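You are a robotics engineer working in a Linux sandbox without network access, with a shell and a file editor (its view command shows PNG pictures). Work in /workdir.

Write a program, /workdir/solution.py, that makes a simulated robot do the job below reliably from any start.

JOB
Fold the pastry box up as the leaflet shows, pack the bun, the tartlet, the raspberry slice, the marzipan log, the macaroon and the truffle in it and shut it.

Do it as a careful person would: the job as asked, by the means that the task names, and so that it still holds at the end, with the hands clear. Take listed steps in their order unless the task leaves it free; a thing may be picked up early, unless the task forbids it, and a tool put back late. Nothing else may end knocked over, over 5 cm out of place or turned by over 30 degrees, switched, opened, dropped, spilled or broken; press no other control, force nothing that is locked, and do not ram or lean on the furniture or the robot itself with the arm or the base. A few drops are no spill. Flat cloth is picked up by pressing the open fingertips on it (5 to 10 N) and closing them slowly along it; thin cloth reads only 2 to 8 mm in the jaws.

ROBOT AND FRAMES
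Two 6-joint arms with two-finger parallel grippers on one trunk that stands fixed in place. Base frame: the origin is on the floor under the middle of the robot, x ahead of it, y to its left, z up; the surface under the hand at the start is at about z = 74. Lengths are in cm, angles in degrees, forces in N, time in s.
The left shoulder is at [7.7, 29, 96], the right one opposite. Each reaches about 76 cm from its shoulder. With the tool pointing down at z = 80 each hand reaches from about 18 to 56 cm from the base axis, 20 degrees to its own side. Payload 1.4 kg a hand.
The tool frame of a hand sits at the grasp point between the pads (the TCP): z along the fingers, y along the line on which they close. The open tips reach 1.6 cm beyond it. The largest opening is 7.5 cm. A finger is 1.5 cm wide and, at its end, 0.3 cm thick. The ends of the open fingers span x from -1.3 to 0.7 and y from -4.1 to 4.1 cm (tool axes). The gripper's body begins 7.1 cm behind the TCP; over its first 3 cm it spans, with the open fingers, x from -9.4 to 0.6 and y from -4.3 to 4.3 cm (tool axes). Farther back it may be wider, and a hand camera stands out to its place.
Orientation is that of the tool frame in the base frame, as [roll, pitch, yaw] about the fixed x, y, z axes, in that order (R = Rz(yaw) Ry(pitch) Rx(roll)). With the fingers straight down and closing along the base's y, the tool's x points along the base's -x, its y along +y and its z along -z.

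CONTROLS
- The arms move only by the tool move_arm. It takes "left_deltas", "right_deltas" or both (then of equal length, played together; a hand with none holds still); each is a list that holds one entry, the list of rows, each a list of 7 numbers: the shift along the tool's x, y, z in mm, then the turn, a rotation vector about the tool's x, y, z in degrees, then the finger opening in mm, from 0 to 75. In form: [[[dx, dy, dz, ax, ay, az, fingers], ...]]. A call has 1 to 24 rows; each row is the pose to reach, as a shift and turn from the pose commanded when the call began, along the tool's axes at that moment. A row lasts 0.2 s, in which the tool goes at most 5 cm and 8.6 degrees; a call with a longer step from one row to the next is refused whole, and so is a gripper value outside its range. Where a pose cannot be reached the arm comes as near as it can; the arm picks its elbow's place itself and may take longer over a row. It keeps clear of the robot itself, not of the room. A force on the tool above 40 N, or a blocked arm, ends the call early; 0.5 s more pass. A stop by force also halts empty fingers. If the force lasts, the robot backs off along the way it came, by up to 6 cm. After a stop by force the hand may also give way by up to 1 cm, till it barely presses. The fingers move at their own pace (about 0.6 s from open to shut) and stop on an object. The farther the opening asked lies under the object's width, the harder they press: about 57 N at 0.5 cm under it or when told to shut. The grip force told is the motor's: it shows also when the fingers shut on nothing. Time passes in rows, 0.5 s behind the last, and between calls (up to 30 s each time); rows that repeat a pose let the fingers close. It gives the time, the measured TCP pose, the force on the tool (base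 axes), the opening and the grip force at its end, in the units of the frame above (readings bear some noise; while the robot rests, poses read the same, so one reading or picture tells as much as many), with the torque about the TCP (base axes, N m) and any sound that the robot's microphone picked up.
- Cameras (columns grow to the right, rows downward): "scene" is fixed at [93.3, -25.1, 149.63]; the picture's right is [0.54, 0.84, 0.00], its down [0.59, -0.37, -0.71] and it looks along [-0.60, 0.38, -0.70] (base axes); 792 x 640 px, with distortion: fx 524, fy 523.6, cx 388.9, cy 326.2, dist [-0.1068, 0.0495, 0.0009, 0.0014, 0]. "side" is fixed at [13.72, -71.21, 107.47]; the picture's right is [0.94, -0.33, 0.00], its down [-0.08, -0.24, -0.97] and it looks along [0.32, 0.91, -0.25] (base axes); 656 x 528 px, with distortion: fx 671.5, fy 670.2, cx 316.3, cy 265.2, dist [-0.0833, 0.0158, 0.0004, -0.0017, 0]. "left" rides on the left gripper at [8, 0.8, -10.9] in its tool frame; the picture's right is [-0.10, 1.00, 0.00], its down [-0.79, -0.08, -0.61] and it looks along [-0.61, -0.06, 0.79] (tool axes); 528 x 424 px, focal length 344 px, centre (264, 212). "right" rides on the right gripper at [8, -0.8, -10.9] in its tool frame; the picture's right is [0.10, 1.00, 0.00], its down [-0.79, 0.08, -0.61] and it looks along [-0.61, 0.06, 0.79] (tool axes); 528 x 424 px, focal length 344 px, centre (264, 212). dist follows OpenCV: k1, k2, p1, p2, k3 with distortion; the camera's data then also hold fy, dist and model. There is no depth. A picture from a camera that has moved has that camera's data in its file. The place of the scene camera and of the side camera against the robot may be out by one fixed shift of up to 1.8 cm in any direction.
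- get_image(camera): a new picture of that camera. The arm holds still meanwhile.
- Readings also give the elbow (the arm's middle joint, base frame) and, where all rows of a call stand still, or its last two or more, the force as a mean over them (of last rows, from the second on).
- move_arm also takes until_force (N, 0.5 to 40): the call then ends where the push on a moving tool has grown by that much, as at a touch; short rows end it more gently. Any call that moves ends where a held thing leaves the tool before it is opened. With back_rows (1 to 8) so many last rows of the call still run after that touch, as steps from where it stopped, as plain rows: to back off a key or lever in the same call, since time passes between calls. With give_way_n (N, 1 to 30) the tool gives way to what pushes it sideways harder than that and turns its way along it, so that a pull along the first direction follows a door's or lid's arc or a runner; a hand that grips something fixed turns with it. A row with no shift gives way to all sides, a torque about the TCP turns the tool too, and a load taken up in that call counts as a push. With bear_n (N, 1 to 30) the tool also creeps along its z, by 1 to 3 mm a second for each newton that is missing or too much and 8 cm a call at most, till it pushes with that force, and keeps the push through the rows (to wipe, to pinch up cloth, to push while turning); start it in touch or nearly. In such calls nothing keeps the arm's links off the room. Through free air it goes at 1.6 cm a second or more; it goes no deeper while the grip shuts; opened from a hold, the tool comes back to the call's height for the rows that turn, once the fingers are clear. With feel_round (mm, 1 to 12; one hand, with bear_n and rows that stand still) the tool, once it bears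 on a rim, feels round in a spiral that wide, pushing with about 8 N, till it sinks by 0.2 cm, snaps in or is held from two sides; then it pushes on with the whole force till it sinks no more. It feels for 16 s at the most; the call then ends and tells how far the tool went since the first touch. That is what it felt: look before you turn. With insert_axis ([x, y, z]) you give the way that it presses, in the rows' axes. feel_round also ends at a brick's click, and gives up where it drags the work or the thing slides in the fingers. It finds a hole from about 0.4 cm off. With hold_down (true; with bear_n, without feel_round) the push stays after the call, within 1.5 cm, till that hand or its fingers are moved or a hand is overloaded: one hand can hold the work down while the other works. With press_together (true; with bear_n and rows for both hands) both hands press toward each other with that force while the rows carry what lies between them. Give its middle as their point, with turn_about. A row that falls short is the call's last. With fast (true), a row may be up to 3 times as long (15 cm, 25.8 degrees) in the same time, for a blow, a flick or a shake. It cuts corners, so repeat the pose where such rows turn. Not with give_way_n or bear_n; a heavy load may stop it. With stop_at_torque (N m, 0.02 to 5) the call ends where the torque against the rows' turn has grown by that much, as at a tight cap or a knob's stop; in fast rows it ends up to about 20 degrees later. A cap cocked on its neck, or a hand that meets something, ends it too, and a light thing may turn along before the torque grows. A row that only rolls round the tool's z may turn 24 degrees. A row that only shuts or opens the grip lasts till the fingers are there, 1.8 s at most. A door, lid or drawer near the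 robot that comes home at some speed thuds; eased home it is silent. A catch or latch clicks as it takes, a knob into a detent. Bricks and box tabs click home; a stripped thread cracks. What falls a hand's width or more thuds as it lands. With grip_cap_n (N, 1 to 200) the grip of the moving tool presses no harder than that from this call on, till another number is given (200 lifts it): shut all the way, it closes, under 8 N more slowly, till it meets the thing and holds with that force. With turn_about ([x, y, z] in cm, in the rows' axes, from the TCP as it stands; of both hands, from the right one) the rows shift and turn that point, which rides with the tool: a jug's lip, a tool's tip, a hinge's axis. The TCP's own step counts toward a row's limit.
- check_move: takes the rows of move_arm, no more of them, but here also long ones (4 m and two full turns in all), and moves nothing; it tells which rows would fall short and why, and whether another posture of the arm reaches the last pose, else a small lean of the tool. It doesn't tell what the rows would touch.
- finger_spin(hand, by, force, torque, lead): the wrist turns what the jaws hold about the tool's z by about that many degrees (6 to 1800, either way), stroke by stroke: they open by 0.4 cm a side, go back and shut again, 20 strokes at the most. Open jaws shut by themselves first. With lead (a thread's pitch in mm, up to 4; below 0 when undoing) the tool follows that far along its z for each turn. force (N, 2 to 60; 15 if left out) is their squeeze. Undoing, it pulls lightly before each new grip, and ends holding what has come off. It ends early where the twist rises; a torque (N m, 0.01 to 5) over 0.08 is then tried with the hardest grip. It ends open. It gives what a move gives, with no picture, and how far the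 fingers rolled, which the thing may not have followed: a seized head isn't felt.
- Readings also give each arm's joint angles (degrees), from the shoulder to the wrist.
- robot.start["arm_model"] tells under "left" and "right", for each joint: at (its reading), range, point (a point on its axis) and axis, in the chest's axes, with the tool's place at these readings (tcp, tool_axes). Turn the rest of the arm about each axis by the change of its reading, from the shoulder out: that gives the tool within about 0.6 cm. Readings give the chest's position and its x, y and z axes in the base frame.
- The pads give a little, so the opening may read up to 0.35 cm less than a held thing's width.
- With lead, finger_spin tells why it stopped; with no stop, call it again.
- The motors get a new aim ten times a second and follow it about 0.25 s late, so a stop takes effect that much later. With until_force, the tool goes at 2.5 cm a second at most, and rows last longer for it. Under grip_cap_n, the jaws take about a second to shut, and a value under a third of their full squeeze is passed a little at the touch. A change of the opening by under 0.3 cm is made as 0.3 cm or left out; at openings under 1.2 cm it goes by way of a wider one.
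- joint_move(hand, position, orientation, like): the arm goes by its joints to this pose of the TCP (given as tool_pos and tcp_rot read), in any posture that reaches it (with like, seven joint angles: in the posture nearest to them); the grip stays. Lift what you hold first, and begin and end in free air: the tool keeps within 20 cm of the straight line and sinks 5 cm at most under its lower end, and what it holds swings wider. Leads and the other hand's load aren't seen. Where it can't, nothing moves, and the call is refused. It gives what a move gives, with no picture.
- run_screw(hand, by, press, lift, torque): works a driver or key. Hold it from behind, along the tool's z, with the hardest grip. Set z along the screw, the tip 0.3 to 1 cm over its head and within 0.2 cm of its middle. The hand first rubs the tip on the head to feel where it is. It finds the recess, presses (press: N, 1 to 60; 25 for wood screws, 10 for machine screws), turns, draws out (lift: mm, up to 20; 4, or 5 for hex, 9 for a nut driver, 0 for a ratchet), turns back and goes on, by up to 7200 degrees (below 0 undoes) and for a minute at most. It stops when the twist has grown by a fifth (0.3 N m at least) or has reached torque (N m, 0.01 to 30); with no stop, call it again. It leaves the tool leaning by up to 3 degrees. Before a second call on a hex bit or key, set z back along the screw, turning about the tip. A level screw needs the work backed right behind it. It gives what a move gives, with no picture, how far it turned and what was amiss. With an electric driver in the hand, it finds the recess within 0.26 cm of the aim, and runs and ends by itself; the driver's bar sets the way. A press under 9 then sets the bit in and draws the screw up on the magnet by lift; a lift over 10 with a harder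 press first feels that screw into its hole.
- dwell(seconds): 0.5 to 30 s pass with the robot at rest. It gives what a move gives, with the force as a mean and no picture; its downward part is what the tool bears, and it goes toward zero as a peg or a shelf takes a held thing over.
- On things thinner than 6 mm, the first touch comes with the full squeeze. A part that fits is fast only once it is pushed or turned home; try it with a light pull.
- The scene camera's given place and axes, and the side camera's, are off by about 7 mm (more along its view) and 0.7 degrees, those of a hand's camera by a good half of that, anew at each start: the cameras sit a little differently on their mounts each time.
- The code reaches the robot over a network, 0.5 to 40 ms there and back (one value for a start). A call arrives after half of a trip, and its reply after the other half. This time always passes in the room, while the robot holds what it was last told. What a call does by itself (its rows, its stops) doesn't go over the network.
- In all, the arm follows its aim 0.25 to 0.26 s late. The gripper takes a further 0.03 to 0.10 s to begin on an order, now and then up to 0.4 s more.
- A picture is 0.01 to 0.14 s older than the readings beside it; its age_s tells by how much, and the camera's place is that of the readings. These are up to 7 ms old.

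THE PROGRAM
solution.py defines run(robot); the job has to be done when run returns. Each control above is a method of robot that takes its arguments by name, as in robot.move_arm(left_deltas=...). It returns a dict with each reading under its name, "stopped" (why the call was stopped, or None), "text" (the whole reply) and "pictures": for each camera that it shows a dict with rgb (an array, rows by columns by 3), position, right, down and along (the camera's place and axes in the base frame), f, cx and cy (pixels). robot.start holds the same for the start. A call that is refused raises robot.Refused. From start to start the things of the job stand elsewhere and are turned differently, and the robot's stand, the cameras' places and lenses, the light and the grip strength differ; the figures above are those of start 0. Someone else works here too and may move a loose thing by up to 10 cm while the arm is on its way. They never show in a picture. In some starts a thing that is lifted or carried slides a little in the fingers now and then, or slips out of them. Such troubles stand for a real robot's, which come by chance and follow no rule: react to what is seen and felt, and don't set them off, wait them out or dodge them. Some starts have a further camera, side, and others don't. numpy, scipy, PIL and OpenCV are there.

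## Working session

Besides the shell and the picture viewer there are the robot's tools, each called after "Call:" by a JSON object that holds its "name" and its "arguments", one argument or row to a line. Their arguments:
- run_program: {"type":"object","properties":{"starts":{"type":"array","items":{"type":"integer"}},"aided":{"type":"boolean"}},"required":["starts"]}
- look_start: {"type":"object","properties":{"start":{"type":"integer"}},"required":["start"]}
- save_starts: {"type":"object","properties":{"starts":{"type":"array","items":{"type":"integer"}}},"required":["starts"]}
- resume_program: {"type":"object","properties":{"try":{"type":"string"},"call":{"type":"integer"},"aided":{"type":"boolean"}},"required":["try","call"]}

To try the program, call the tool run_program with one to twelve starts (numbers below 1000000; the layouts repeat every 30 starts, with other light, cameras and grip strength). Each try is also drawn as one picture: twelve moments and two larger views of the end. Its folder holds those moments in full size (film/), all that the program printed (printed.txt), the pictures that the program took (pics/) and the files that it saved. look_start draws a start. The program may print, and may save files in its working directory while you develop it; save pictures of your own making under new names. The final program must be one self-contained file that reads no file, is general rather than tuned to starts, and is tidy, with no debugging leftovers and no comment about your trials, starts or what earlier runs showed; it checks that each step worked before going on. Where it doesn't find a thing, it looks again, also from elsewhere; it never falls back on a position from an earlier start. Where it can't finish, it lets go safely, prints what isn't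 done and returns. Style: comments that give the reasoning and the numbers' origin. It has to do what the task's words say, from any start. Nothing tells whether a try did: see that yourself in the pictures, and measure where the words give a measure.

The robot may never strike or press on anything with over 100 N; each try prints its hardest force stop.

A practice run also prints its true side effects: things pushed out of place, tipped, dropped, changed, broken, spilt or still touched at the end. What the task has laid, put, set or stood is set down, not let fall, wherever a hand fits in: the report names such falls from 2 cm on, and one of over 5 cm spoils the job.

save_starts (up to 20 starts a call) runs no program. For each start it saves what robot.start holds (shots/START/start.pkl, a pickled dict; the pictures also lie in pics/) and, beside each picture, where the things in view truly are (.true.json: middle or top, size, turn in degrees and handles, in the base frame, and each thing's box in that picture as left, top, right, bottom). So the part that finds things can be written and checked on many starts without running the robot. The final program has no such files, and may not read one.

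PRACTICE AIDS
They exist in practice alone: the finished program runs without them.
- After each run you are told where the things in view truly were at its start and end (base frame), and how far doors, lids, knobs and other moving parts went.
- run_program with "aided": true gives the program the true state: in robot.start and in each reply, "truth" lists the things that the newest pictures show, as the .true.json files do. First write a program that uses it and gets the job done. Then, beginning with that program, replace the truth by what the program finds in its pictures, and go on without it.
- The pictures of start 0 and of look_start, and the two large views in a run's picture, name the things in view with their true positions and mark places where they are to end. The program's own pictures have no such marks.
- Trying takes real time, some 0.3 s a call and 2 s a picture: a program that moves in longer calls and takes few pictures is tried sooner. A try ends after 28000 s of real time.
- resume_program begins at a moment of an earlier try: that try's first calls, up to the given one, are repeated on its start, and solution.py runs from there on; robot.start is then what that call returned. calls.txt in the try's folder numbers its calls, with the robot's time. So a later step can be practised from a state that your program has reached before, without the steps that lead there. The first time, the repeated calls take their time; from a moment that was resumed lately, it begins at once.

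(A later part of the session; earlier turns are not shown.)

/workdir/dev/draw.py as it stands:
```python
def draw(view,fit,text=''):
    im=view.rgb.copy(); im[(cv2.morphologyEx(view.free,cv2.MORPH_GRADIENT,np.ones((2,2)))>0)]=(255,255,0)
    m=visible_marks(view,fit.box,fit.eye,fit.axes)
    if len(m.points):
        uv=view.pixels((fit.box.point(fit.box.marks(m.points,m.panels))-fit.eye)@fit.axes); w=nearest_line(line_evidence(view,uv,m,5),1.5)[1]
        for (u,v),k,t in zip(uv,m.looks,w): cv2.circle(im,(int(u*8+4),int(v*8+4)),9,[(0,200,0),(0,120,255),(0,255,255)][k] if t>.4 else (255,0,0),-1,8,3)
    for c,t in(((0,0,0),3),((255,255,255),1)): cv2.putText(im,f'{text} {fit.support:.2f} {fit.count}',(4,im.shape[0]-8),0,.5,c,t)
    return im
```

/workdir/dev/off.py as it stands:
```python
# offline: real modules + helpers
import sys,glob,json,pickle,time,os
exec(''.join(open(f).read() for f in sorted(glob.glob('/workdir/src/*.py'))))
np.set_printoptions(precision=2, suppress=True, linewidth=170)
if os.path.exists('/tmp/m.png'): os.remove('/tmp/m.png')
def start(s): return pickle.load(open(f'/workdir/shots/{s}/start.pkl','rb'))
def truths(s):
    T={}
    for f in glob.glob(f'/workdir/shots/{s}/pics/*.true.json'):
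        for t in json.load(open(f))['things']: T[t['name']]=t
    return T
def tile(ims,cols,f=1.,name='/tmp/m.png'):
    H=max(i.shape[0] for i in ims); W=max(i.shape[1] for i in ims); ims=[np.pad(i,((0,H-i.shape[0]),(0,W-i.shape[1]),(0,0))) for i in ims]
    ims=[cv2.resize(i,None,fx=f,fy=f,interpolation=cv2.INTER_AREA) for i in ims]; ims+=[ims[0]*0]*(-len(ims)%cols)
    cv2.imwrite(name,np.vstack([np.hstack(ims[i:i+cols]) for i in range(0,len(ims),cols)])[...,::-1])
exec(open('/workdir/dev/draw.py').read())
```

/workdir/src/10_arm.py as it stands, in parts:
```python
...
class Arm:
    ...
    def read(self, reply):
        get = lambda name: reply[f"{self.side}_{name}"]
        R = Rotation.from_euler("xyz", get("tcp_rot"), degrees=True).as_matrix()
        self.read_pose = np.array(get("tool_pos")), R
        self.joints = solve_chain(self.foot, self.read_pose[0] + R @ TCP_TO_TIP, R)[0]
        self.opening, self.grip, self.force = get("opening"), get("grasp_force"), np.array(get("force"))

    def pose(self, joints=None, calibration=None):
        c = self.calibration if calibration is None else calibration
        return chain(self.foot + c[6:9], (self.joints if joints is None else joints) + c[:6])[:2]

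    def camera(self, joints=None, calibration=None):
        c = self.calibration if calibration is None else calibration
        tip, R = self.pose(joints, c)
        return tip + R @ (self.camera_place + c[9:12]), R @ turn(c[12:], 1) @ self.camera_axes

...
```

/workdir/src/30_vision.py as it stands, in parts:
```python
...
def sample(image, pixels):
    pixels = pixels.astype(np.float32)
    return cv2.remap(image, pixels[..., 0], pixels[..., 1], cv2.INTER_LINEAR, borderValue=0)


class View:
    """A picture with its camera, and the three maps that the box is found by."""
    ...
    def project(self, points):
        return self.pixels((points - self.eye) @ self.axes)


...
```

```bash
cd /workdir; cat dev/lib0.py dev/lib1.py dev/lib2.py dev/e10.py dev/e11.py; cat dev/cal3.py
```

```text
import numpy as np, pickle, time
from scipy.spatial.transform import Rotation as Rot
np.set_printoptions(precision=2, suppress=True, linewidth=160)
DOWN=np.diag([-1.,1,-1])
def rz(a): return Rot.from_euler('z',a,degrees=True).as_matrix()
def ry(a): return Rot.from_euler('y',a,degrees=True).as_matrix()
def rx(a): return Rot.from_euler('x',a,degrees=True).as_matrix()
def rv(v): return Rot.from_rotvec(v,degrees=True).as_matrix()
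def vr(R): return Rot.from_matrix(R).as_rotvec(degrees=True)
def rpy(a): return Rot.from_euler('xyz',a,degrees=True).as_matrix()
class Bot:
    def __init__(s,robot):
        s.r=robot; s.last=robot.start; s.log=[]; s.n=0
        s.cmd={h:s.meas(h) for h in('left','right')}
        s.op={h:min(75,robot.start[h+'_opening']*10) for h in('left','right')}
    def meas(s,h): return np.array(s.last[h+'_tool_pos']),rpy(s.last[h+'_tcp_rot'])
    def took(s,rep,tag=''):
        s.n+=1
        if 'left_tool_pos' in rep: s.last=rep
        s.log.append((tag,{k:v for k,v in rep.items()},{h:s.cmd[h] for h in s.cmd}))
        return rep
    def pic(s,cam,tag=''):
        rep=s.took(s.r.get_image(camera=cam),'pic '+cam+' '+tag); return rep
    def save(s): pickle.dump(s.log,open('log.pkl','wb'))
    def path(s,h,way,v=3.,w=8.):
        p0,R0=s.cmd[h]; o0=s.op[h]; out=[]
        for q in way:
            p,R,o=(list(q)+[None,None])[:3]
            p=p0 if p is None else np.array(p,float); R=R0 if R is None else R; o=o0 if o is None else o
            d=vr(R0.T@R); n=max(1,int(np.ceil(max(np.linalg.norm(p-p0)/v,np.linalg.norm(d)/w)-1e-6)))
            for i in range(1,n+1): out.append((p0+(p-p0)*i/n,R0@rv(d*i/n),o))
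            p0,R0,o0=p,R,o
        return out
    def go(s,left=None,right=None,v=3.,w=8.,tag='',show=True,**kw):
        P={h:s.path(h,x,v,w) for h,x in(('left',left),('right',right)) if x is not None}
        n=max(len(x) for x in P.values())
        for h in P: P[h]+= [P[h][-1]]*(n-len(P[h]))
        for i in range(0,n,24):
            a={}
            for h in P:
                p0,R0=s.cmd[h]
                a[h+'_deltas']=[[[*map(float,10*R0.T@(p-p0)),*map(float,vr(R0.T@R)),float(o)] for p,R,o in P[h][i:i+24]]]
            rep=s.r.move_arm(**a,**kw)
            for h in P:
                p,R,o=P[h][i:i+24][-1]; s.cmd[h]=(p,R); s.op[h]=o
            s.took(rep,tag)
            odd=[l for l in rep['text'].split('\n') if not l.startswith(('t:','left_','right_','chest','left joints allow','right joints allow','stopped','stops so far'))]
            if odd: print('NOTE',odd)
            if any('reach' in l for l in odd):
                for h in P: s.cmd[h]=s.meas(h)
            if rep['stopped']:
                print('STOPPED',rep['stopped'])
                for h in P: s.cmd[h]=s.meas(h)
                break
        if show:
            for h in P:
                p,R=s.meas(h)
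                print(f"[{s.n}] {tag} t={rep['t']} {h} pos",p,'meas-cmd',p-s.cmd[h][0],vr(R@s.cmd[h][1].T),'F',rep[h+'_force'],'op',rep[h+'_opening'])
        return rep
def truth(rep): return {t['name']:t for t in rep['truth']} if isinstance(rep['truth'],list) else {t['name']:t for t in rep['truth']['things']}
SG={'left':1,'right':-1}
def ik(h,p,R):
    W=np.array(p,float)-R@[4.4,0,16.63]-[6,30*SG[h],95.99]
    a1=np.degrees(np.arctan2(W[1],W[0]))
    ph,a5,a6=Rot.from_matrix(rz(-a1)@R@DOWN).as_euler('YXZ',degrees=True)
    V=rz(-a1)@W-[2,0,0]-ry(ph)@[0,0,-7.4]
    d=np.hypot(V[0],V[2]); L1,L2=26.4,np.hypot(24.5,6)
    c=(d*d-L1*L1-L2*L2)/(2*L1*L2); e=np.degrees(np.arccos(np.clip(c,-1,1)))
    a2=np.degrees(np.arctan2(V[0],V[2])-np.arctan2(L2*np.sin(np.radians(e)),L1+L2*np.cos(np.radians(e))))
    a3=e-(90-np.degrees(np.arctan2(6,24.5)))
    return np.array([a1,a2,a3,ph-a2-a3,a5,a6]),d
def reach(h,p,R):
    a,d=ik(h,p,R)
    return min((51.3-d)*4,-2-a[3],a[3]+178,88-abs(a[4]),118-abs(a[5]),85-a[2])
def ang(rep):
    return {k[11:]:v['now'] for k,v in truth(rep).items() if 'now' in v}
def boxpose(rep):
    t=truth(rep)['pastry box']; return t['centre'],t['yaw'],t['tilt']
def settle(b,h,p,R=None,n=2,tag='settle'):
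    for i in range(n):
        m,Rm=b.meas(h); e=np.array(p)-m
        if np.linalg.norm(e)<.1: break
        b.go(**{h:[(b.cmd[h][0]+e,b.cmd[h][1])]},show=False)
    print(tag,h,'err',b.meas(h)[0]-p,'meas-cmd',b.meas(h)[0]-b.cmd[h][0])

def run(robot):
    b=Bot(robot)
    try: main(robot,b)
    finally: b.save()
KP=np.array([80,80,80,10,10,10.])
def fk(h,a,full=False):
    p=np.array([6,30*SG[h],95.99]); ax=[];pt=[]
    R=rz(a[0]); ax.append([0,0,1]); pt.append(p)
    p=p+R@[2,0,0]
    for i,l in ((1,[0,0,26.4]),(2,[24.5,0,6]),(3,[0,0,-7.4])):
        ax.append(R[:,1]); pt.append(p); R=R@ry(a[i]); p=p+R@l
    ax.append(R[:,0]); pt.append(p); R=R@rx(a[4]); ax.append(R[:,2]); pt.append(p); R=R@rz(a[5])@DOWN
    t=p+R@[4.4,0,16.63]
    return (t,R,np.array(ax,float),np.array(pt)) if full else (t,R)
def torques(h,a,F,tip=(0,0,1.6)):
    t,R,ax,pt=fk(h,a,True); return np.cross(ax,t+R@tip-pt)@np.array(F,float)/100
def pushing(h,p,R,F,tip=(0,0,1.6)):
    a,_=ik(h,p,R); return fk(h,a+np.degrees(torques(h,a,F,tip)/KP))
_out=open('out.txt','w')
def print(*a):
    _out.write(' '.join(str(x) for x in a)+'\n'); _out.flush()
def unit(v): v=np.array(v,float); return v/np.linalg.norm(v)
UP=np.array([0,0,1.])
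def frame(b):
    c,yaw,_=boxpose(b.last); return np.array([c[0],c[1],74.]),rz(yaw)
def tool(y,z=(0,0,-1)):
    z=unit(z); y=unit(y-np.dot(y,z)*z); return np.column_stack([np.cross(y,z),y,z])
def crease(b,p,u):
    def f():
        c,Rb=frame(b); return c+Rb@[*p,0],Rb@[*u,0]
    return f
def wrench(h,p,R,F,at,M=(0,0,0)):
    a,_=ik(h,p,R); t,_,ax,pt=fk(h,a,True)
    tq=np.cross(ax,np.array(at)-pt)@np.array(F,float)/100+ax@np.array(M,float)
    return fk(h,a+np.degrees(tq/KP))
def stat(b,h,t,names):
    r=b.last; p,R=b.meas(h); c,Rb=frame(b); A=ang(r)
    print(f"{t:9s} tip",Rb.T@(p+R@[0,0,1.6]-c),'z',Rb.T@R[:,2],'o',r[h+'_opening'],'g',r[h+'_grasp_force'],'F',Rb.T@r[h+'_force'],'T',Rb.T@r[h+'_wrist_torque'],[A.get(n) for n in names],*boxpose(r)); return A.get(names[0])
def pinch(b,h,cf,L,name,sg,P=27,clear=.7,N=17,PA=4,top=45,lev=None,passes=4,goal=25,names=()):
    c,u=cf(); R0=tool(sg*u); ax=np.cross(u,UP)   # positive turn about ax lifts the outer end
    bias=0; z0=.3
    def pose(bb,phi,o,F,dz=0,share=0):
        R=rv(ax*(phi+bias))@R0; tip=np.array([0,-sg*(o/2+.15),1.6]); p=c-u*(bb+.15)+UP*(z0+dz)-R@tip
        return (*pushing(h,p,R,F,tip*[1,1-2*share,1]),o*10) if F is not None else (p,R,o*10)
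    def show(t,r):
        p,R=b.meas(h); o=r[h+'_opening']; A=p+R@[0,sg*o/2,1.6]-c; B=p+R@[0,-sg*o/2,1.6]-c
        print(f"{t:8s} A {A@u:.2f} {A[2]:.2f} B {B@u:.2f} {B[2]:.2f} roll {vr(R@R0.T)@ax-bias:.1f} o {o} g {r[h+'_grasp_force']} F {np.array(r[h+'_force'])@u:.0f} {r[h+'_force'][2]:.0f} ang {[ang(r).get(n) for n in (name,*names)]}",*boxpose(r)[0][:2],boxpose(r)[1]); return ang(r).get(name,-9)+(ang(r).get('inner wall',0) if name=='wall top' else 0)
    G=lambda way,**k: b.go(**{h:way},show=False,**k)
    F=[0,0,-P]
    th=0
    if lev is None:
      via(b,h,*pose(4,0,7.5,None,9),grip_cap_n=200); G([pose(4,0,7.5,None,2)])
      r=G([pose(4,0,7.5,None),pose(4,0,7.5,[0,0,-20],share=.5)],v=.7); show('level',r)
      p,R=b.meas(h); bias=vr(R@R0.T)@ax; z0=(p+R@[0,0,1.6])[2]-74
      G([pose(4,0,7.5,None,1.2)],v=1)
    else:
      bias,z0=lev; via(b,h,*pose(7.5-L-clear,0,7.5,None,9),grip_cap_n=200)
    for ps in range(passes):
      c,u=cf(); bb=min(7.5-L*np.cos(np.radians(th))-clear,3); P0=21; sh=PA/(P0+PA)
      G([pose(bb,-2.3,7.5,None,1.2)],v=1)
      r=G([pose(bb,-2.3,7.5,None),pose(bb,-2.3,7.5,[0,0,-P0-PA],share=sh)],v=.7)
      p=pose(bb,-2.5,7.5-clear,[0,0,-P0-PA],share=sh)
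      r=G([(p[0],p[1],0)]*8,grip_cap_n=N); show('close',r)
      for phi in ((9,17) if th<4 and lev is None else range(15,top+1,15)):
        pb,Rb=b.meas(h); o=b.last[h+'_opening']; bb=-(pb+Rb@[0,-sg*o/2,1.6]-c)@u
        p=pose(bb,phi,o,F)
        r=G([(p[0],p[1],0)]*2,w=2.5); a=show(f'roll {phi}',r)
        if r[h+'_grasp_force']<1.5 or r[h+'_opening']<2: break
      else: r=b.took(b.r.dwell(seconds=6)); show('held',r)
      r=G([pose(bb,phi,min(7.5,o+1.5),F),pose(bb,phi,min(7.5,o+1.5),F),pose(bb,0,7.5,None,1.2)],grip_cap_n=200); th=show('back',r)
      if th>goal: break
    return bias,z0,th
def overfold(b,h,cf,L,name,sg,th,tops,bias,z0,hold=0,low=False,names=()):
    c,u=cf(); R0=rv(np.cross(u,UP)*bias)@tool(sg*u); ax=np.cross(u,UP); c=c+UP*(z0-.15)
    G=lambda way,**k: b.go(**{h:way},show=False,**k)
    def pose(a,s,o,F=None,sh=0):
        R=rv(ax*(a-90))@R0; p=c+u*sh-R@[0,0,1.6+s]
        return (*wrench(h,p,R,[0,0,-F],c),o) if F else (p,R,o)
    e=L*np.cos(np.radians(th)); a0=max(75,min(th,90))
    if not low: G([pose(a0,7,75,sh=e/3)])
    G([pose(a0,1.3,75,sh=e/3)])
    G([pose(a0,1.3,0,sh=e/3)]*4,grip_cap_n=200); stat(b,h,'grip',[name,*names])
    c,u=cf(); c=c+UP*(z0-.15); p,R=b.meas(h); s=max(.3,((p+R@[0,0,1.6]-c)[2])/-R[2,2]); s=min(s,2.5)
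    for top in tops:
        G([pose(a,s,0,7) for a in np.linspace(a0,top,6)]); stat(b,h,f'top {top}',[name,*names])
        if hold: b.took(b.r.dwell(seconds=hold))
    back=min(max(.62*(top-6),50),100)
    G([pose(a,s,0,3) for a in np.linspace(top,back,4)]+[pose(back,s,40)]*3+[pose(back,s+5,40),pose(90,9,40)]); return stat(b,h,'free',[name,*names])
def ear(b,h,sx,sy,name,top=142,Mp=.6,flip=1,a0=0,hold=10):
    """sx,sy: corner signs; plates point to the ear's tip (flip=1) or to the hinge"""
    G=lambda way,**k: b.go(**{h:way},show=False,**k)
    c,Rb=frame(b); H=c+Rb@[9.15*sx,7.82*sy,0]; d=Rb@[0,sy,0]; sgn=sx*sy
    def pose(a,z,o,M=0,F=0):
        Q=rz(a*sgn); x=-flip*Q@d; R=np.column_stack([x,np.cross(-UP,x),-UP]); p=H+Q@d*(2.2 if flip>0 else 4.6)+UP*(z+1.6)
        return (*wrench(h,p,R,[0,0,-F],H,Rb@[M*sy,0,0]),o) if M else (p,R,o)
    while reach(h,*pose(top,1,0)[:2])<1 and top>60: top-=2
    print('top',top,'reach',[round(reach(h,*pose(a,1,0)[:2])) for a in (a0,top)])
    via(b,h,*pose(a0,9,30)); G([pose(a0,1.2,30)]); G([pose(a0,1.2,0)]*3); stat(b,h,'grip',[name]); 
    l=a0
    for a in (top/2,top):
        G([pose(x,1.2,0,Mp,3) for x in np.linspace(l,a,12)]); stat(b,h,f'ear {a:.0f}',[name,name.split()[0]+' side']); l=a
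    b.took(b.r.dwell(seconds=hold)); stat(b,h,'held',[name,name.split()[0]+' side'])
    bk=.62*(top-6)
    G([pose(x,1.2,0,Mp,3) for x in np.linspace(top,bk,8)]+[pose(bk,1.2,20)]*3+[pose(bk,9,20)]); return stat(b,h,'free',[name,name.split()[0]+' side'])

def via(b,h,p,R,o,**k):
    """joint-space line, so that the wrist unwinds the right way"""
    a0,_=ik(h,*b.cmd[h]); a1,_=ik(h,p,R); n=int(np.abs(a1-a0).max()/7)+1
    return b.go(**{h:[(*fk(h,a0+(a1-a0)*i/n),o) for i in range(1,n+1)]},show=False,**k)

def flap(b,h,p,u,L,name,top=141,names=()):
    cf=crease(b,p,u); c,uu=cf(); ax=np.cross(uu,UP)
    def score(sg): return min(reach(h,c+uu*e+UP*2,rv(ax*a)@tool(sg*uu)) for a,e in((0,2),(45,0),(-15,2),(52,-2)))
    sg=max((1,-1),key=score); print('==',name,'sg',sg,score(1),score(-1),'call',b.n)
    bias,z0,th=pinch(b,h,cf,L,name,sg,N=14,clear=.9,names=names)
    overfold(b,h,cf,L,name,sg,th,[top],bias,z0,low=True,hold=8,names=names); return sg,bias,z0
def anyear(b,h,sx,sy):
    name=('left' if sx<0 else 'right')+(' front' if sy<0 else ' back')+' ear'; print('==',name,'call',b.n)
    ear(b,h,sx,sy,name,flip=-sx,hold=8)
def G(b,h,way,**k): return b.go(**{h:way},show=False,**k)
def drag(b,h,goal,at=(0,0),P=14,sg=1,u=(0,1)):
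    c,Rb=frame(b); yaw=boxpose(b.last)[1]
    def pose(c,yaw,z,F=None):
        R=tool(sg*rz(yaw)@[*u,0]); p=np.array([c[0],c[1],74.3+z+1.6])+rz(yaw)@[*at,0]
        return (*pushing(h,p,R,F),75) if F is not None else (p,R,75)
    via(b,h,*pose(c,yaw,9)); G(b,h,[pose(c,yaw,1.5)]); G(b,h,[pose(c,yaw,0),pose(c,yaw,0,[0,0,-P])],v=.7); stat(b,h,'press',['lid'])
    d=np.array([*goal[:2],74])-c; F=unit(d)*.5*P+[0,0,-P]; n=int(max(np.linalg.norm(d)/.8,abs(goal[2]-yaw)/2))+2
    G(b,h,[pose(c+d*t,yaw+(goal[2]-yaw)*t,0,F) for t in np.linspace(0,1,n)]); stat(b,h,'dragged',['lid'])
    G(b,h,[pose(goal,goal[2],0,[0,0,-P]),pose(goal,goal[2],0),pose(goal,goal[2],9)],v=1.5); stat(b,h,'up',['lid'])
def level(b,h,cf,sg,back=4):
    c,u=cf(); R0=tool(sg*u); ax=np.cross(u,UP); p=c-u*(back-3.75)+UP*1.9
    via(b,h,p+UP*9,R0,75,grip_cap_n=200); G(b,h,[(p+UP*2,R0,75)])
    G(b,h,[(p,R0,75),(*pushing(h,p,R0,[0,0,-20]),75)],v=.7)
    q,R=b.meas(h); bias=vr(R@R0.T)@ax; z0=(q+R@[0,0,1.6])[2]-74
    G(b,h,[(p,R0,75),(p+UP*1.2,R0,75)],v=1); print('level',round(bias,2),round(z0,2)); return bias,z0
def pinch2(b,h,cf,L,name,sg,lev,plan,P=27,clear=.9,N=14,PA=4,goal=25,names=(),bmax=3):
    bias,z0=lev; c,u=cf(); R0=tool(sg*u); ax=np.cross(u,UP)
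    def pose(bb,phi,o,F,dz=0,share=0):
        R=rv(ax*(phi+bias))@R0; tip=np.array([0,-sg*(o/2+.15),1.6]); p=c-u*(bb+.15)+UP*(z0+dz)-R@tip
        return (*pushing(h,p,R,F,tip*[1,1-2*share,1]),o*10) if F is not None else (p,R,o*10)
    def show(t,r):
        p,R=b.meas(h); o=r[h+'_opening']; A=p+R@[0,sg*o/2,1.6]-c; B=p+R@[0,-sg*o/2,1.6]-c
        print(f"{t:8s} A {A@u:.2f} {A[2]:.2f} B {B@u:.2f} {B[2]:.2f} roll {vr(R@R0.T)@ax-bias:.1f} o {o} g {r[h+'_grasp_force']} F {np.array(r[h+'_force'])@u:.0f} {r[h+'_force'][2]:.0f} ang {[ang(r).get(n) for n in (name,*names)]}",*boxpose(r)[0][:2],boxpose(r)[1]); return ang(r).get(name,-9)+(ang(r).get('inner wall',0) if name=='wall top' else 0)
    F=[0,0,-P]; th=0
    for rolls in plan:
      c,u=cf(); bb=min(7.5-L*np.cos(np.radians(th))-clear,bmax); P0=21; sh=PA/(P0+PA)
      G(b,h,[pose(bb,-2.3,7.5,None,1.2)],v=1)
      G(b,h,[pose(bb,-2.3,7.5,None),pose(bb,-2.3,7.5,[0,0,-P0-PA],share=sh)],v=.7)
      p=pose(bb,-2.5,7.5-clear,[0,0,-P0-PA],share=sh)
      r=G(b,h,[(p[0],p[1],0)]*8,grip_cap_n=N); show('close',r)
      for phi in rolls:
        pb,Rb=b.meas(h); o=b.last[h+'_opening']; bb=-(pb+Rb@[0,-sg*o/2,1.6]-c)@u
        p=pose(bb,phi,o,F)
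        r=G(b,h,[(p[0],p[1],0)]*2,w=2.5); a=show(f'roll {phi}',r)
        if r[h+'_grasp_force']<1.5 or r[h+'_opening']<2: break
      else: r=b.took(b.r.dwell(seconds=6)); show('held',r)
      o=min(7.5,r[h+'_opening']+1.5)
      r=G(b,h,[pose(bb,phi,o,F),pose(bb,phi,o,F),pose(bb,phi,7.5,None,.2),pose(bb,phi,7.5,None,.8),pose(bb,0,7.5,None,1.5)],grip_cap_n=200); th=show('back',r)
      if th>goal: break
    return th
def flap(b,h,p,u,L,name,top=141,names=(),plan=[(9,17),(15,30),(15,30,45),(15,30,45)],sg=None):
    cf=crease(b,p,u); c,uu=cf(); ax=np.cross(uu,UP)
    def score(sg): return min(reach(h,c+uu*e+UP*2,rv(ax*a)@tool(sg*uu)) for a,e in((0,2),(45,0),(-15,2),(52,-2)))
    sg=sg or max((1,-1),key=score); print('==',name,'sg',sg,round(score(1)),round(score(-1)),'call',b.n)
    lev=level(b,h,cf,sg); th=pinch2(b,h,cf,L,name,sg,lev,plan,names=names,goal=20)
    overfold(b,h,cf,L,name,sg,th,[top],*lev,low=True,hold=8,names=names); return sg,lev
def ear2(b,h,sx,sy,top=142):
    name=('left' if sx<0 else 'right')+(' front' if sy<0 else ' back')+' ear'
    c,Rb=frame(b); H=c+Rb@[9.15*sx,7.82*sy,0]; d=Rb@[0,sy,0]
    def sc(flip):
        out=[]
        for a in np.linspace(0,top,15):
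            Q=rz(a*sx*sy); x=-flip*Q@d; R=np.column_stack([x,np.cross(-UP,x),-UP]); out.append(reach(h,H+Q@d*(2.2 if flip>0 else 4.6)+UP*2.8,R))
        return round(min(out))
    print('==',name,'call',b.n,sc(1),sc(-1)); flip=max((1,-1),key=sc)
    ear(b,h,sx,sy,name,flip=flip,hold=8,top=top)
def main(robot,b):
    h='left'
    b.go(right=[([25,-35,100],DOWN,75)],show=False)
    drag(b,h,(41,29,0)); b.pic(h)
    flap(b,h,(9.15,0),(1,0),4.8,'right side'); b.pic(h)
    flap(b,h,(-9.15,0),(-1,0),4.8,'left side'); b.pic(h)
    for sx,sy in((1,1),(-1,1),(-1,-1),(1,-1)): ear2(b,h,sx,sy); b.pic(h)
    b.pic('scene')
def main(robot,b):
    rng=np.random.default_rng(1)
    b.go(right=[([25,-35,100],DOWN,75)],show=False)
    c,Rb=frame(b); h='left'; poses=[]
    while len(poses)<44:
        lean=rng.uniform(0,42)*(len(poses)%2); az=rng.uniform(0,2*np.pi)
        R=rv(lean*np.array([np.cos(az),np.sin(az),0]))@rz(rng.uniform(-125,125))@DOWN
        tgt=c+Rb@[rng.uniform(-9,9),rng.uniform(-14,24),0]
        look=R@unit([-.45,0,.89]); cam=tgt-look*rng.uniform(26,38); p=cam-R@[8,0,-10.9]
        if look[2]>-.6 or p[2]<82 or p[2]>98 or not 28<p[0]<50 or p[1]<0 or reach(h,p,R)<5: continue
        a,_=ik(h,p,R); W=p-R@[4.4,0,16.63]
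        if np.hypot(W[0]-6,W[1]-30)<22 or W[0]>52 or cam[2]<86 or cam[0]>56 or (p+R@[-9.4,0,-7])[2]<82: continue
        poses.append((p,R,a))
    cur=ik(h,*b.cmd[h])[0]
    while poses:
        i=min(range(len(poses)),key=lambda i:np.abs(poses[i][2]-cur).max()); p,R,cur=poses.pop(i)
        via(b,h,p,R,[75,75,40,0][len(poses)%4]); b.pic(h)
    b.pic('scene')
exec(open('/workdir/dev/dv.py').read()); exec(open('/workdir/dev/vis0.py').read())
from scipy.optimize import least_squares
res=pickle.load(open('/tmp/cal1.pkl','rb')); h='left'
c0,A0=MOUNT[h]
def grav(q):
    t,R,ax,pt=fk(h,q,True); m=[(pt[1]+pt[2])/2,(pt[2]+pt[3])/2,pt[4]+R[:,2]*5]; w=[14,10,9]
    tq=np.zeros(6)
    for j,k0 in((1,0),(2,1),(3,2),(4,2)):
        for k in range(k0,3): tq[j]+=np.cross(ax[j],m[k]-pt[j])[2]*-w[k]/100
    return tq
for run,out in res.items():
    Q=np.array([ik(h,o['last']['left_tool_pos'],rpy(o['last']['left_tcp_rot']))[0] for o in out])
    Qp=np.array([ik(h,o['prev']['left_tool_pos'],rpy(o['prev']['left_tcp_rot']))[0] for o in out]); SGN=np.sign(Q-Qp); GR=np.array([grav(q) for q in Q])
    E=np.array([o['c']+o['Rb']@o['e'] for o in out]); A=np.array([o['Rb']@o['a'] for o in out])
    B={'off':(6,3),'mt':(3,.4),'mr':(3,.4),'bt':(3,1.5),'br':(2,.5),'bl':(6,.3),'gr':(6,.3),'sc':(6,.03)}
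    def unpack(x,keys):
        d={k:np.zeros(n) for k,(n,_) in B.items()}; i=0
        for k in keys: d[k]=x[i:i+B[k][0]]*B[k][1]; i+=B[k][0]
        return d
    def err(d):
        r=[]; DQ=d['off']+SGN*d['bl']+GR*d['gr']+(Q-Q.mean(0))*d['sc']; Rb=rv([*d['br'],0]); o=np.array([6,30,96]); Am=(rv(d['mr'])@A0).T
        for q,e,a in zip(Q+DQ,E,A):
            p,R=fk(h,q); p=o+Rb@(p-o)+d['bt']; R=Rb@R; Rt=a@Am; pt=e-Rt@(c0+d['mt'])
            r.append([*(pt+Rt[:,2]*10-p-R[:,2]*10),*vr(Rt@R.T)])
        return np.array(r)
    W=np.array([1,1,1,.3,.3,.3]); print(run)
    for keys in(['off','mt','mr','bt'],['off','mt','mr','bt','bl'],['off','mt','mr','bt','bl','gr'],['off','mt','mr','bt','bl','gr','br','sc']):
        f=least_squares(lambda x:np.r_[(err(unpack(x,keys))*W).ravel()/.07,x],np.zeros(sum(B[k][0] for k in keys)),max_nfev=5); d=unpack(f.x,keys)
        print(' rms',np.sqrt((err(d)**2).mean(0)),'|',*[f'{k} {d[k]}' for k in keys])
```

View /workdir/start0/pics/000_scene.png

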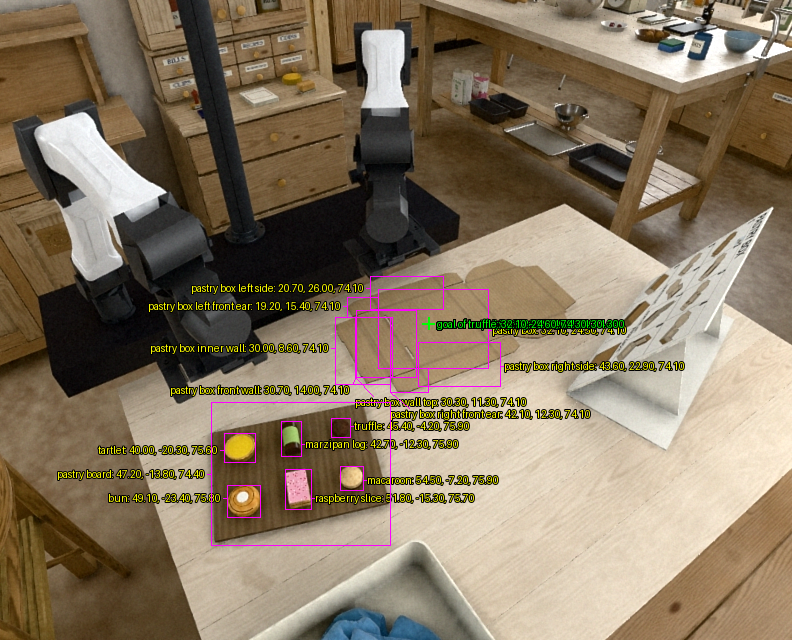

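```bash
cd /workdir; df -h . | tail -1; du -sh runs; cat > dev/t1.py <<'E'
exec(open('/workdir/dev/off.py').read())
ims=[]
for s in (13,25,26):
    L=pickle.load(open(f'runs/020_start{s}/log.pkl','rb')); last=None; n=0
    for tag,r,cmd in L:
        if 'left_tool_pos' in r: last=r
        if 'left' in (r.get('pictures') or {}):
            n+=1
            if n in (2,3,4,5):
                arm=Arm('left',last); v=View(r['pictures']['left'],arm); im=cv2.resize(v.rgb,None,fx=3,fy=3,interpolation=cv2.INTER_CUBIC)
                im=np.uint8(255*(im/255.)**.5)
                tip,R=arm.pose()
                for c,col in((np.zeros(15),(255,0,0)),(np.r_[np.zeros(9),.24,.42,-.25,0,0,0],(0,255,0))):
                    v.eye,v.axes=arm.camera(calibration=c)
                    for sg in(1,-1):
                        P=np.array([(.7,0,0),(-.6,0,0),(-.6,.3,0),(.7,.3,0),(.7,0,0),(.7,0,-3)]); P[:,1]=sg*(P[:,1]+arm.opening/2)
                        cv2.polylines(im,[np.int32((v.project(tip+P@R.T)+.5)*3)],False,col,1)
                if arm.opening>7 or arm.opening<1: ims.append(im[600:950,350:1250])
tile(ims[:6],2,1)
E
python dev/t1.py
```

```text
/dev/vda        252G  2.1G   80G   3% /
373M	runs
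```

View /tmp/m.png

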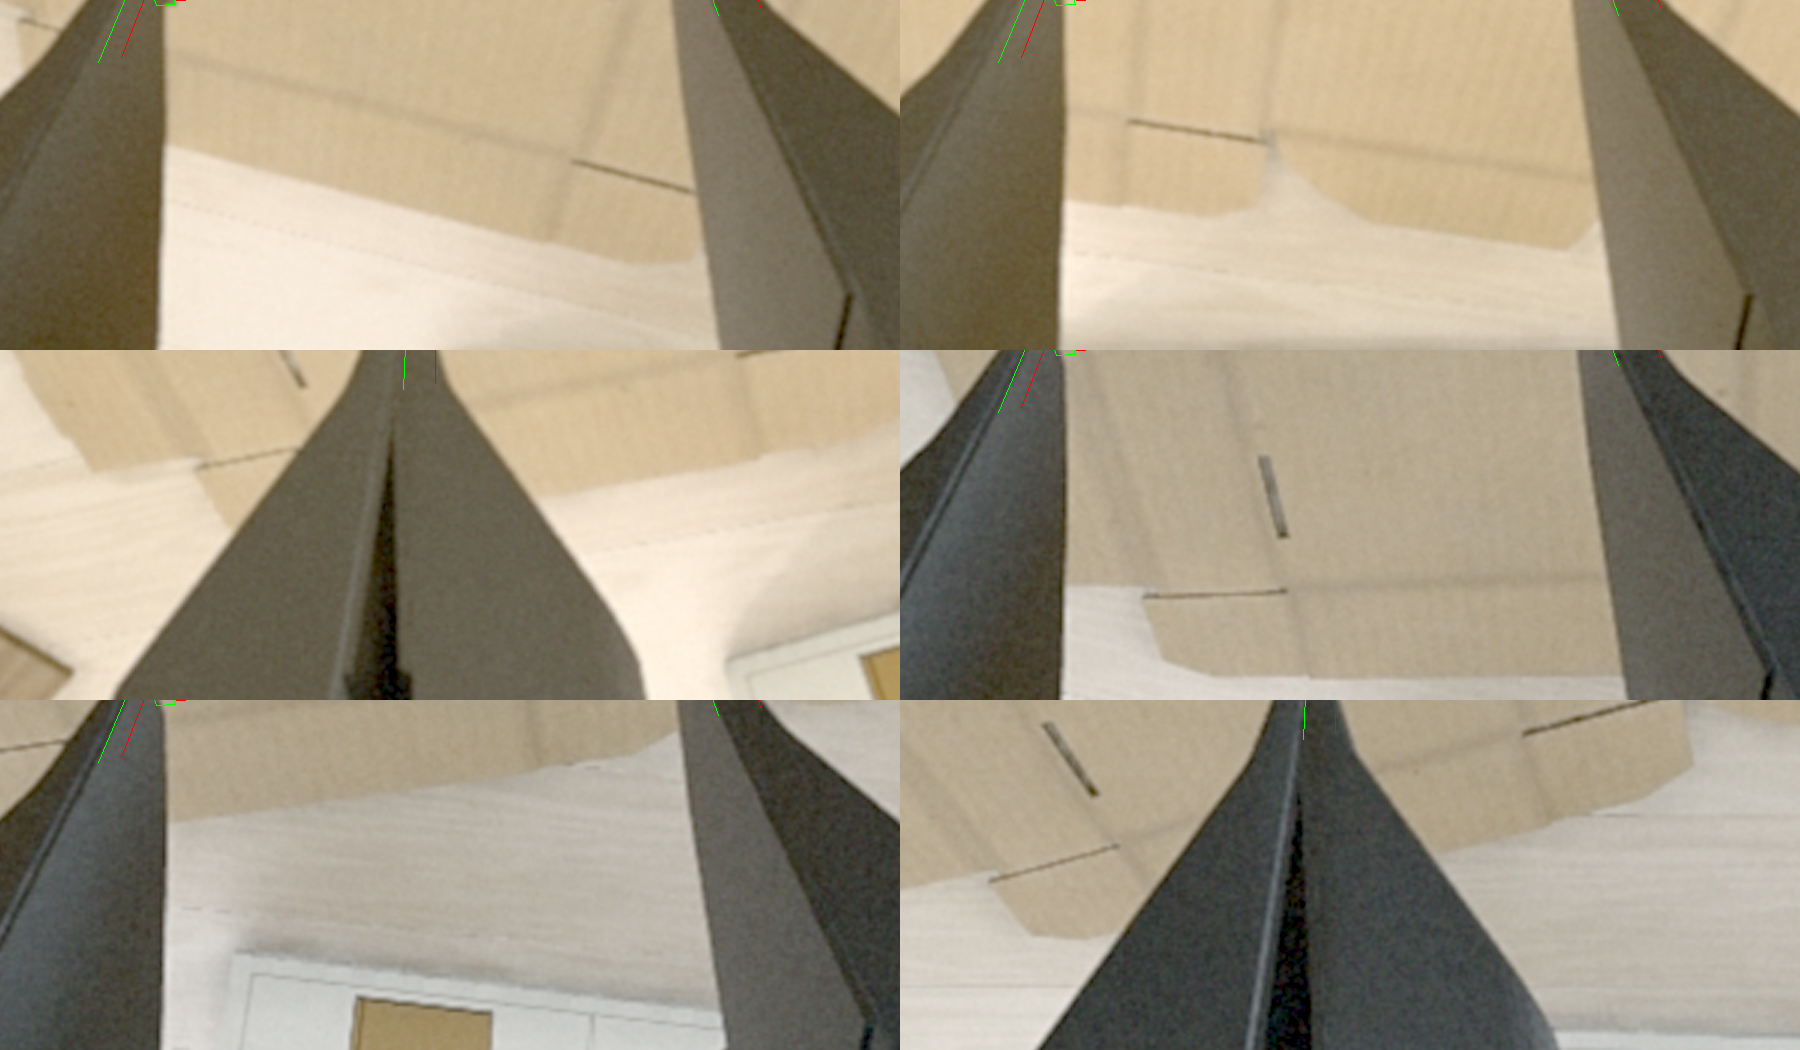

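```bash
cd /workdir; cat > dev/t1.py <<'E'
exec(open('/workdir/dev/off.py').read())
ims=[]
for side in('left','right'):
  for s in (0,1,2,3,13,25,26,7):
    S=start(s); arm=Arm(side,S); v=View(S['pictures'][side],arm); im=cv2.resize(v.rgb,None,fx=3,fy=3,interpolation=cv2.INTER_CUBIC)
    im=np.uint8(255*(im/255.)**.5); tip,R=arm.pose()
    for c,col in((np.zeros(15),(255,0,0)),):
        v.eye,v.axes=arm.camera(calibration=c)
        for sg in(1,-1):
            P=np.array([(.7,0,-3),(.7,0,0),(-.6,0,0),(-.6,.3,0),(.7,.3,0),(.7,0,0)]); P[:,1]=sg*(P[:,1]+arm.opening/2)
            cv2.polylines(im,[np.int32((v.project(tip+P@R.T)+.5)*3)],False,col,1)
    ims.append(np.hstack([im[440:680,450:650],im[440:680,950:1150]]))
tile(ims,4,1)
E
python dev/t1.py
```

```text
(no output)
```

View /tmp/m.png

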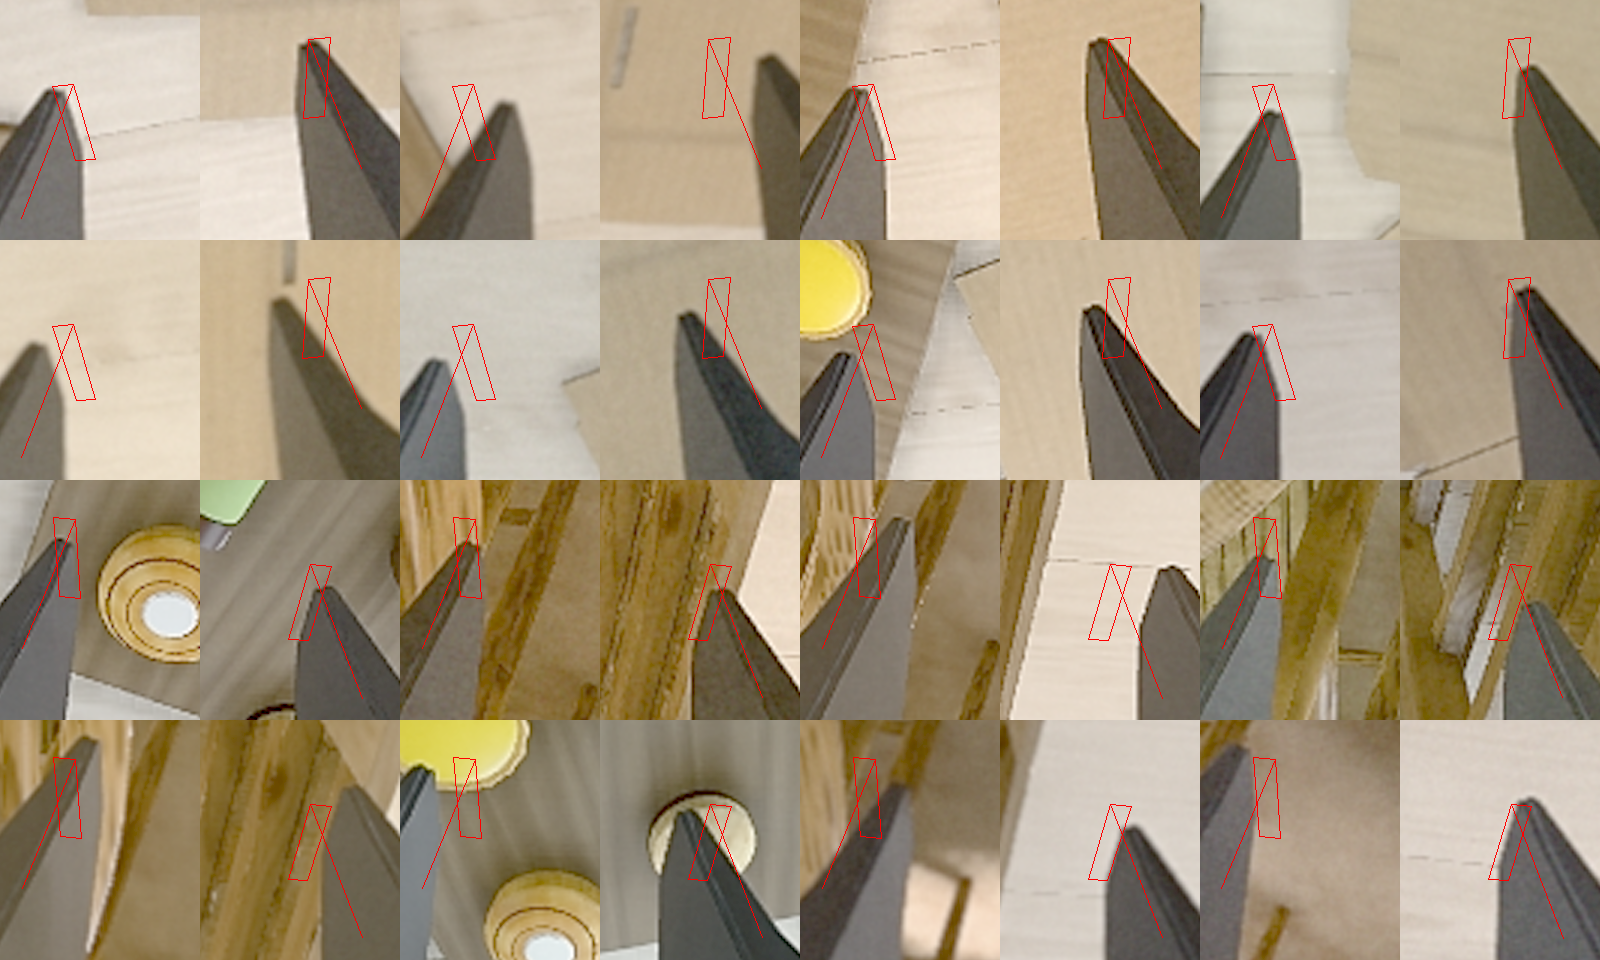

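```bash
cd /workdir; cat > dev/t2.py <<'E'
exec(open('/workdir/dev/off.py').read())
ims=[]
for s in map(int,sys.argv[1:]):
    S=start(s); v=View(S['pictures']['scene']); k=3
    xs=np.arange(90,0,-1/k); ys=np.arange(85,-50,-1/k)
    P=np.stack([*np.meshgrid(xs,ys,indexing='ij'),np.full((len(xs),len(ys)),74.)],-1)
    im=sample(v.rgb,v.project(P))
    for x in range(10,90,10): cv2.line(im,(0,(90-x)*k),(6,(90-x)*k),(255,0,0)); cv2.putText(im,str(x),(6,(90-x)*k+3),0,.3,(255,0,0))
    for y in range(-40,90,20): cv2.line(im,((85-y)*k,0),((85-y)*k,6),(255,0,0)); cv2.putText(im,str(y),((85-y)*k,14),0,.3,(255,0,0))
    cv2.circle(im,((85-30)*k,(90-6)*k),53*k,(0,0,255)); cv2.circle(im,((85+30)*k,(90-6)*k),53*k,(0,0,255))
    cv2.putText(im,str(s),(360,260),0,.7,(0,255,0),2); ims.append(im)
tile(ims,5,1)
E
python dev/t2.py $(seq 0 29)
```

```text
(no output)
```

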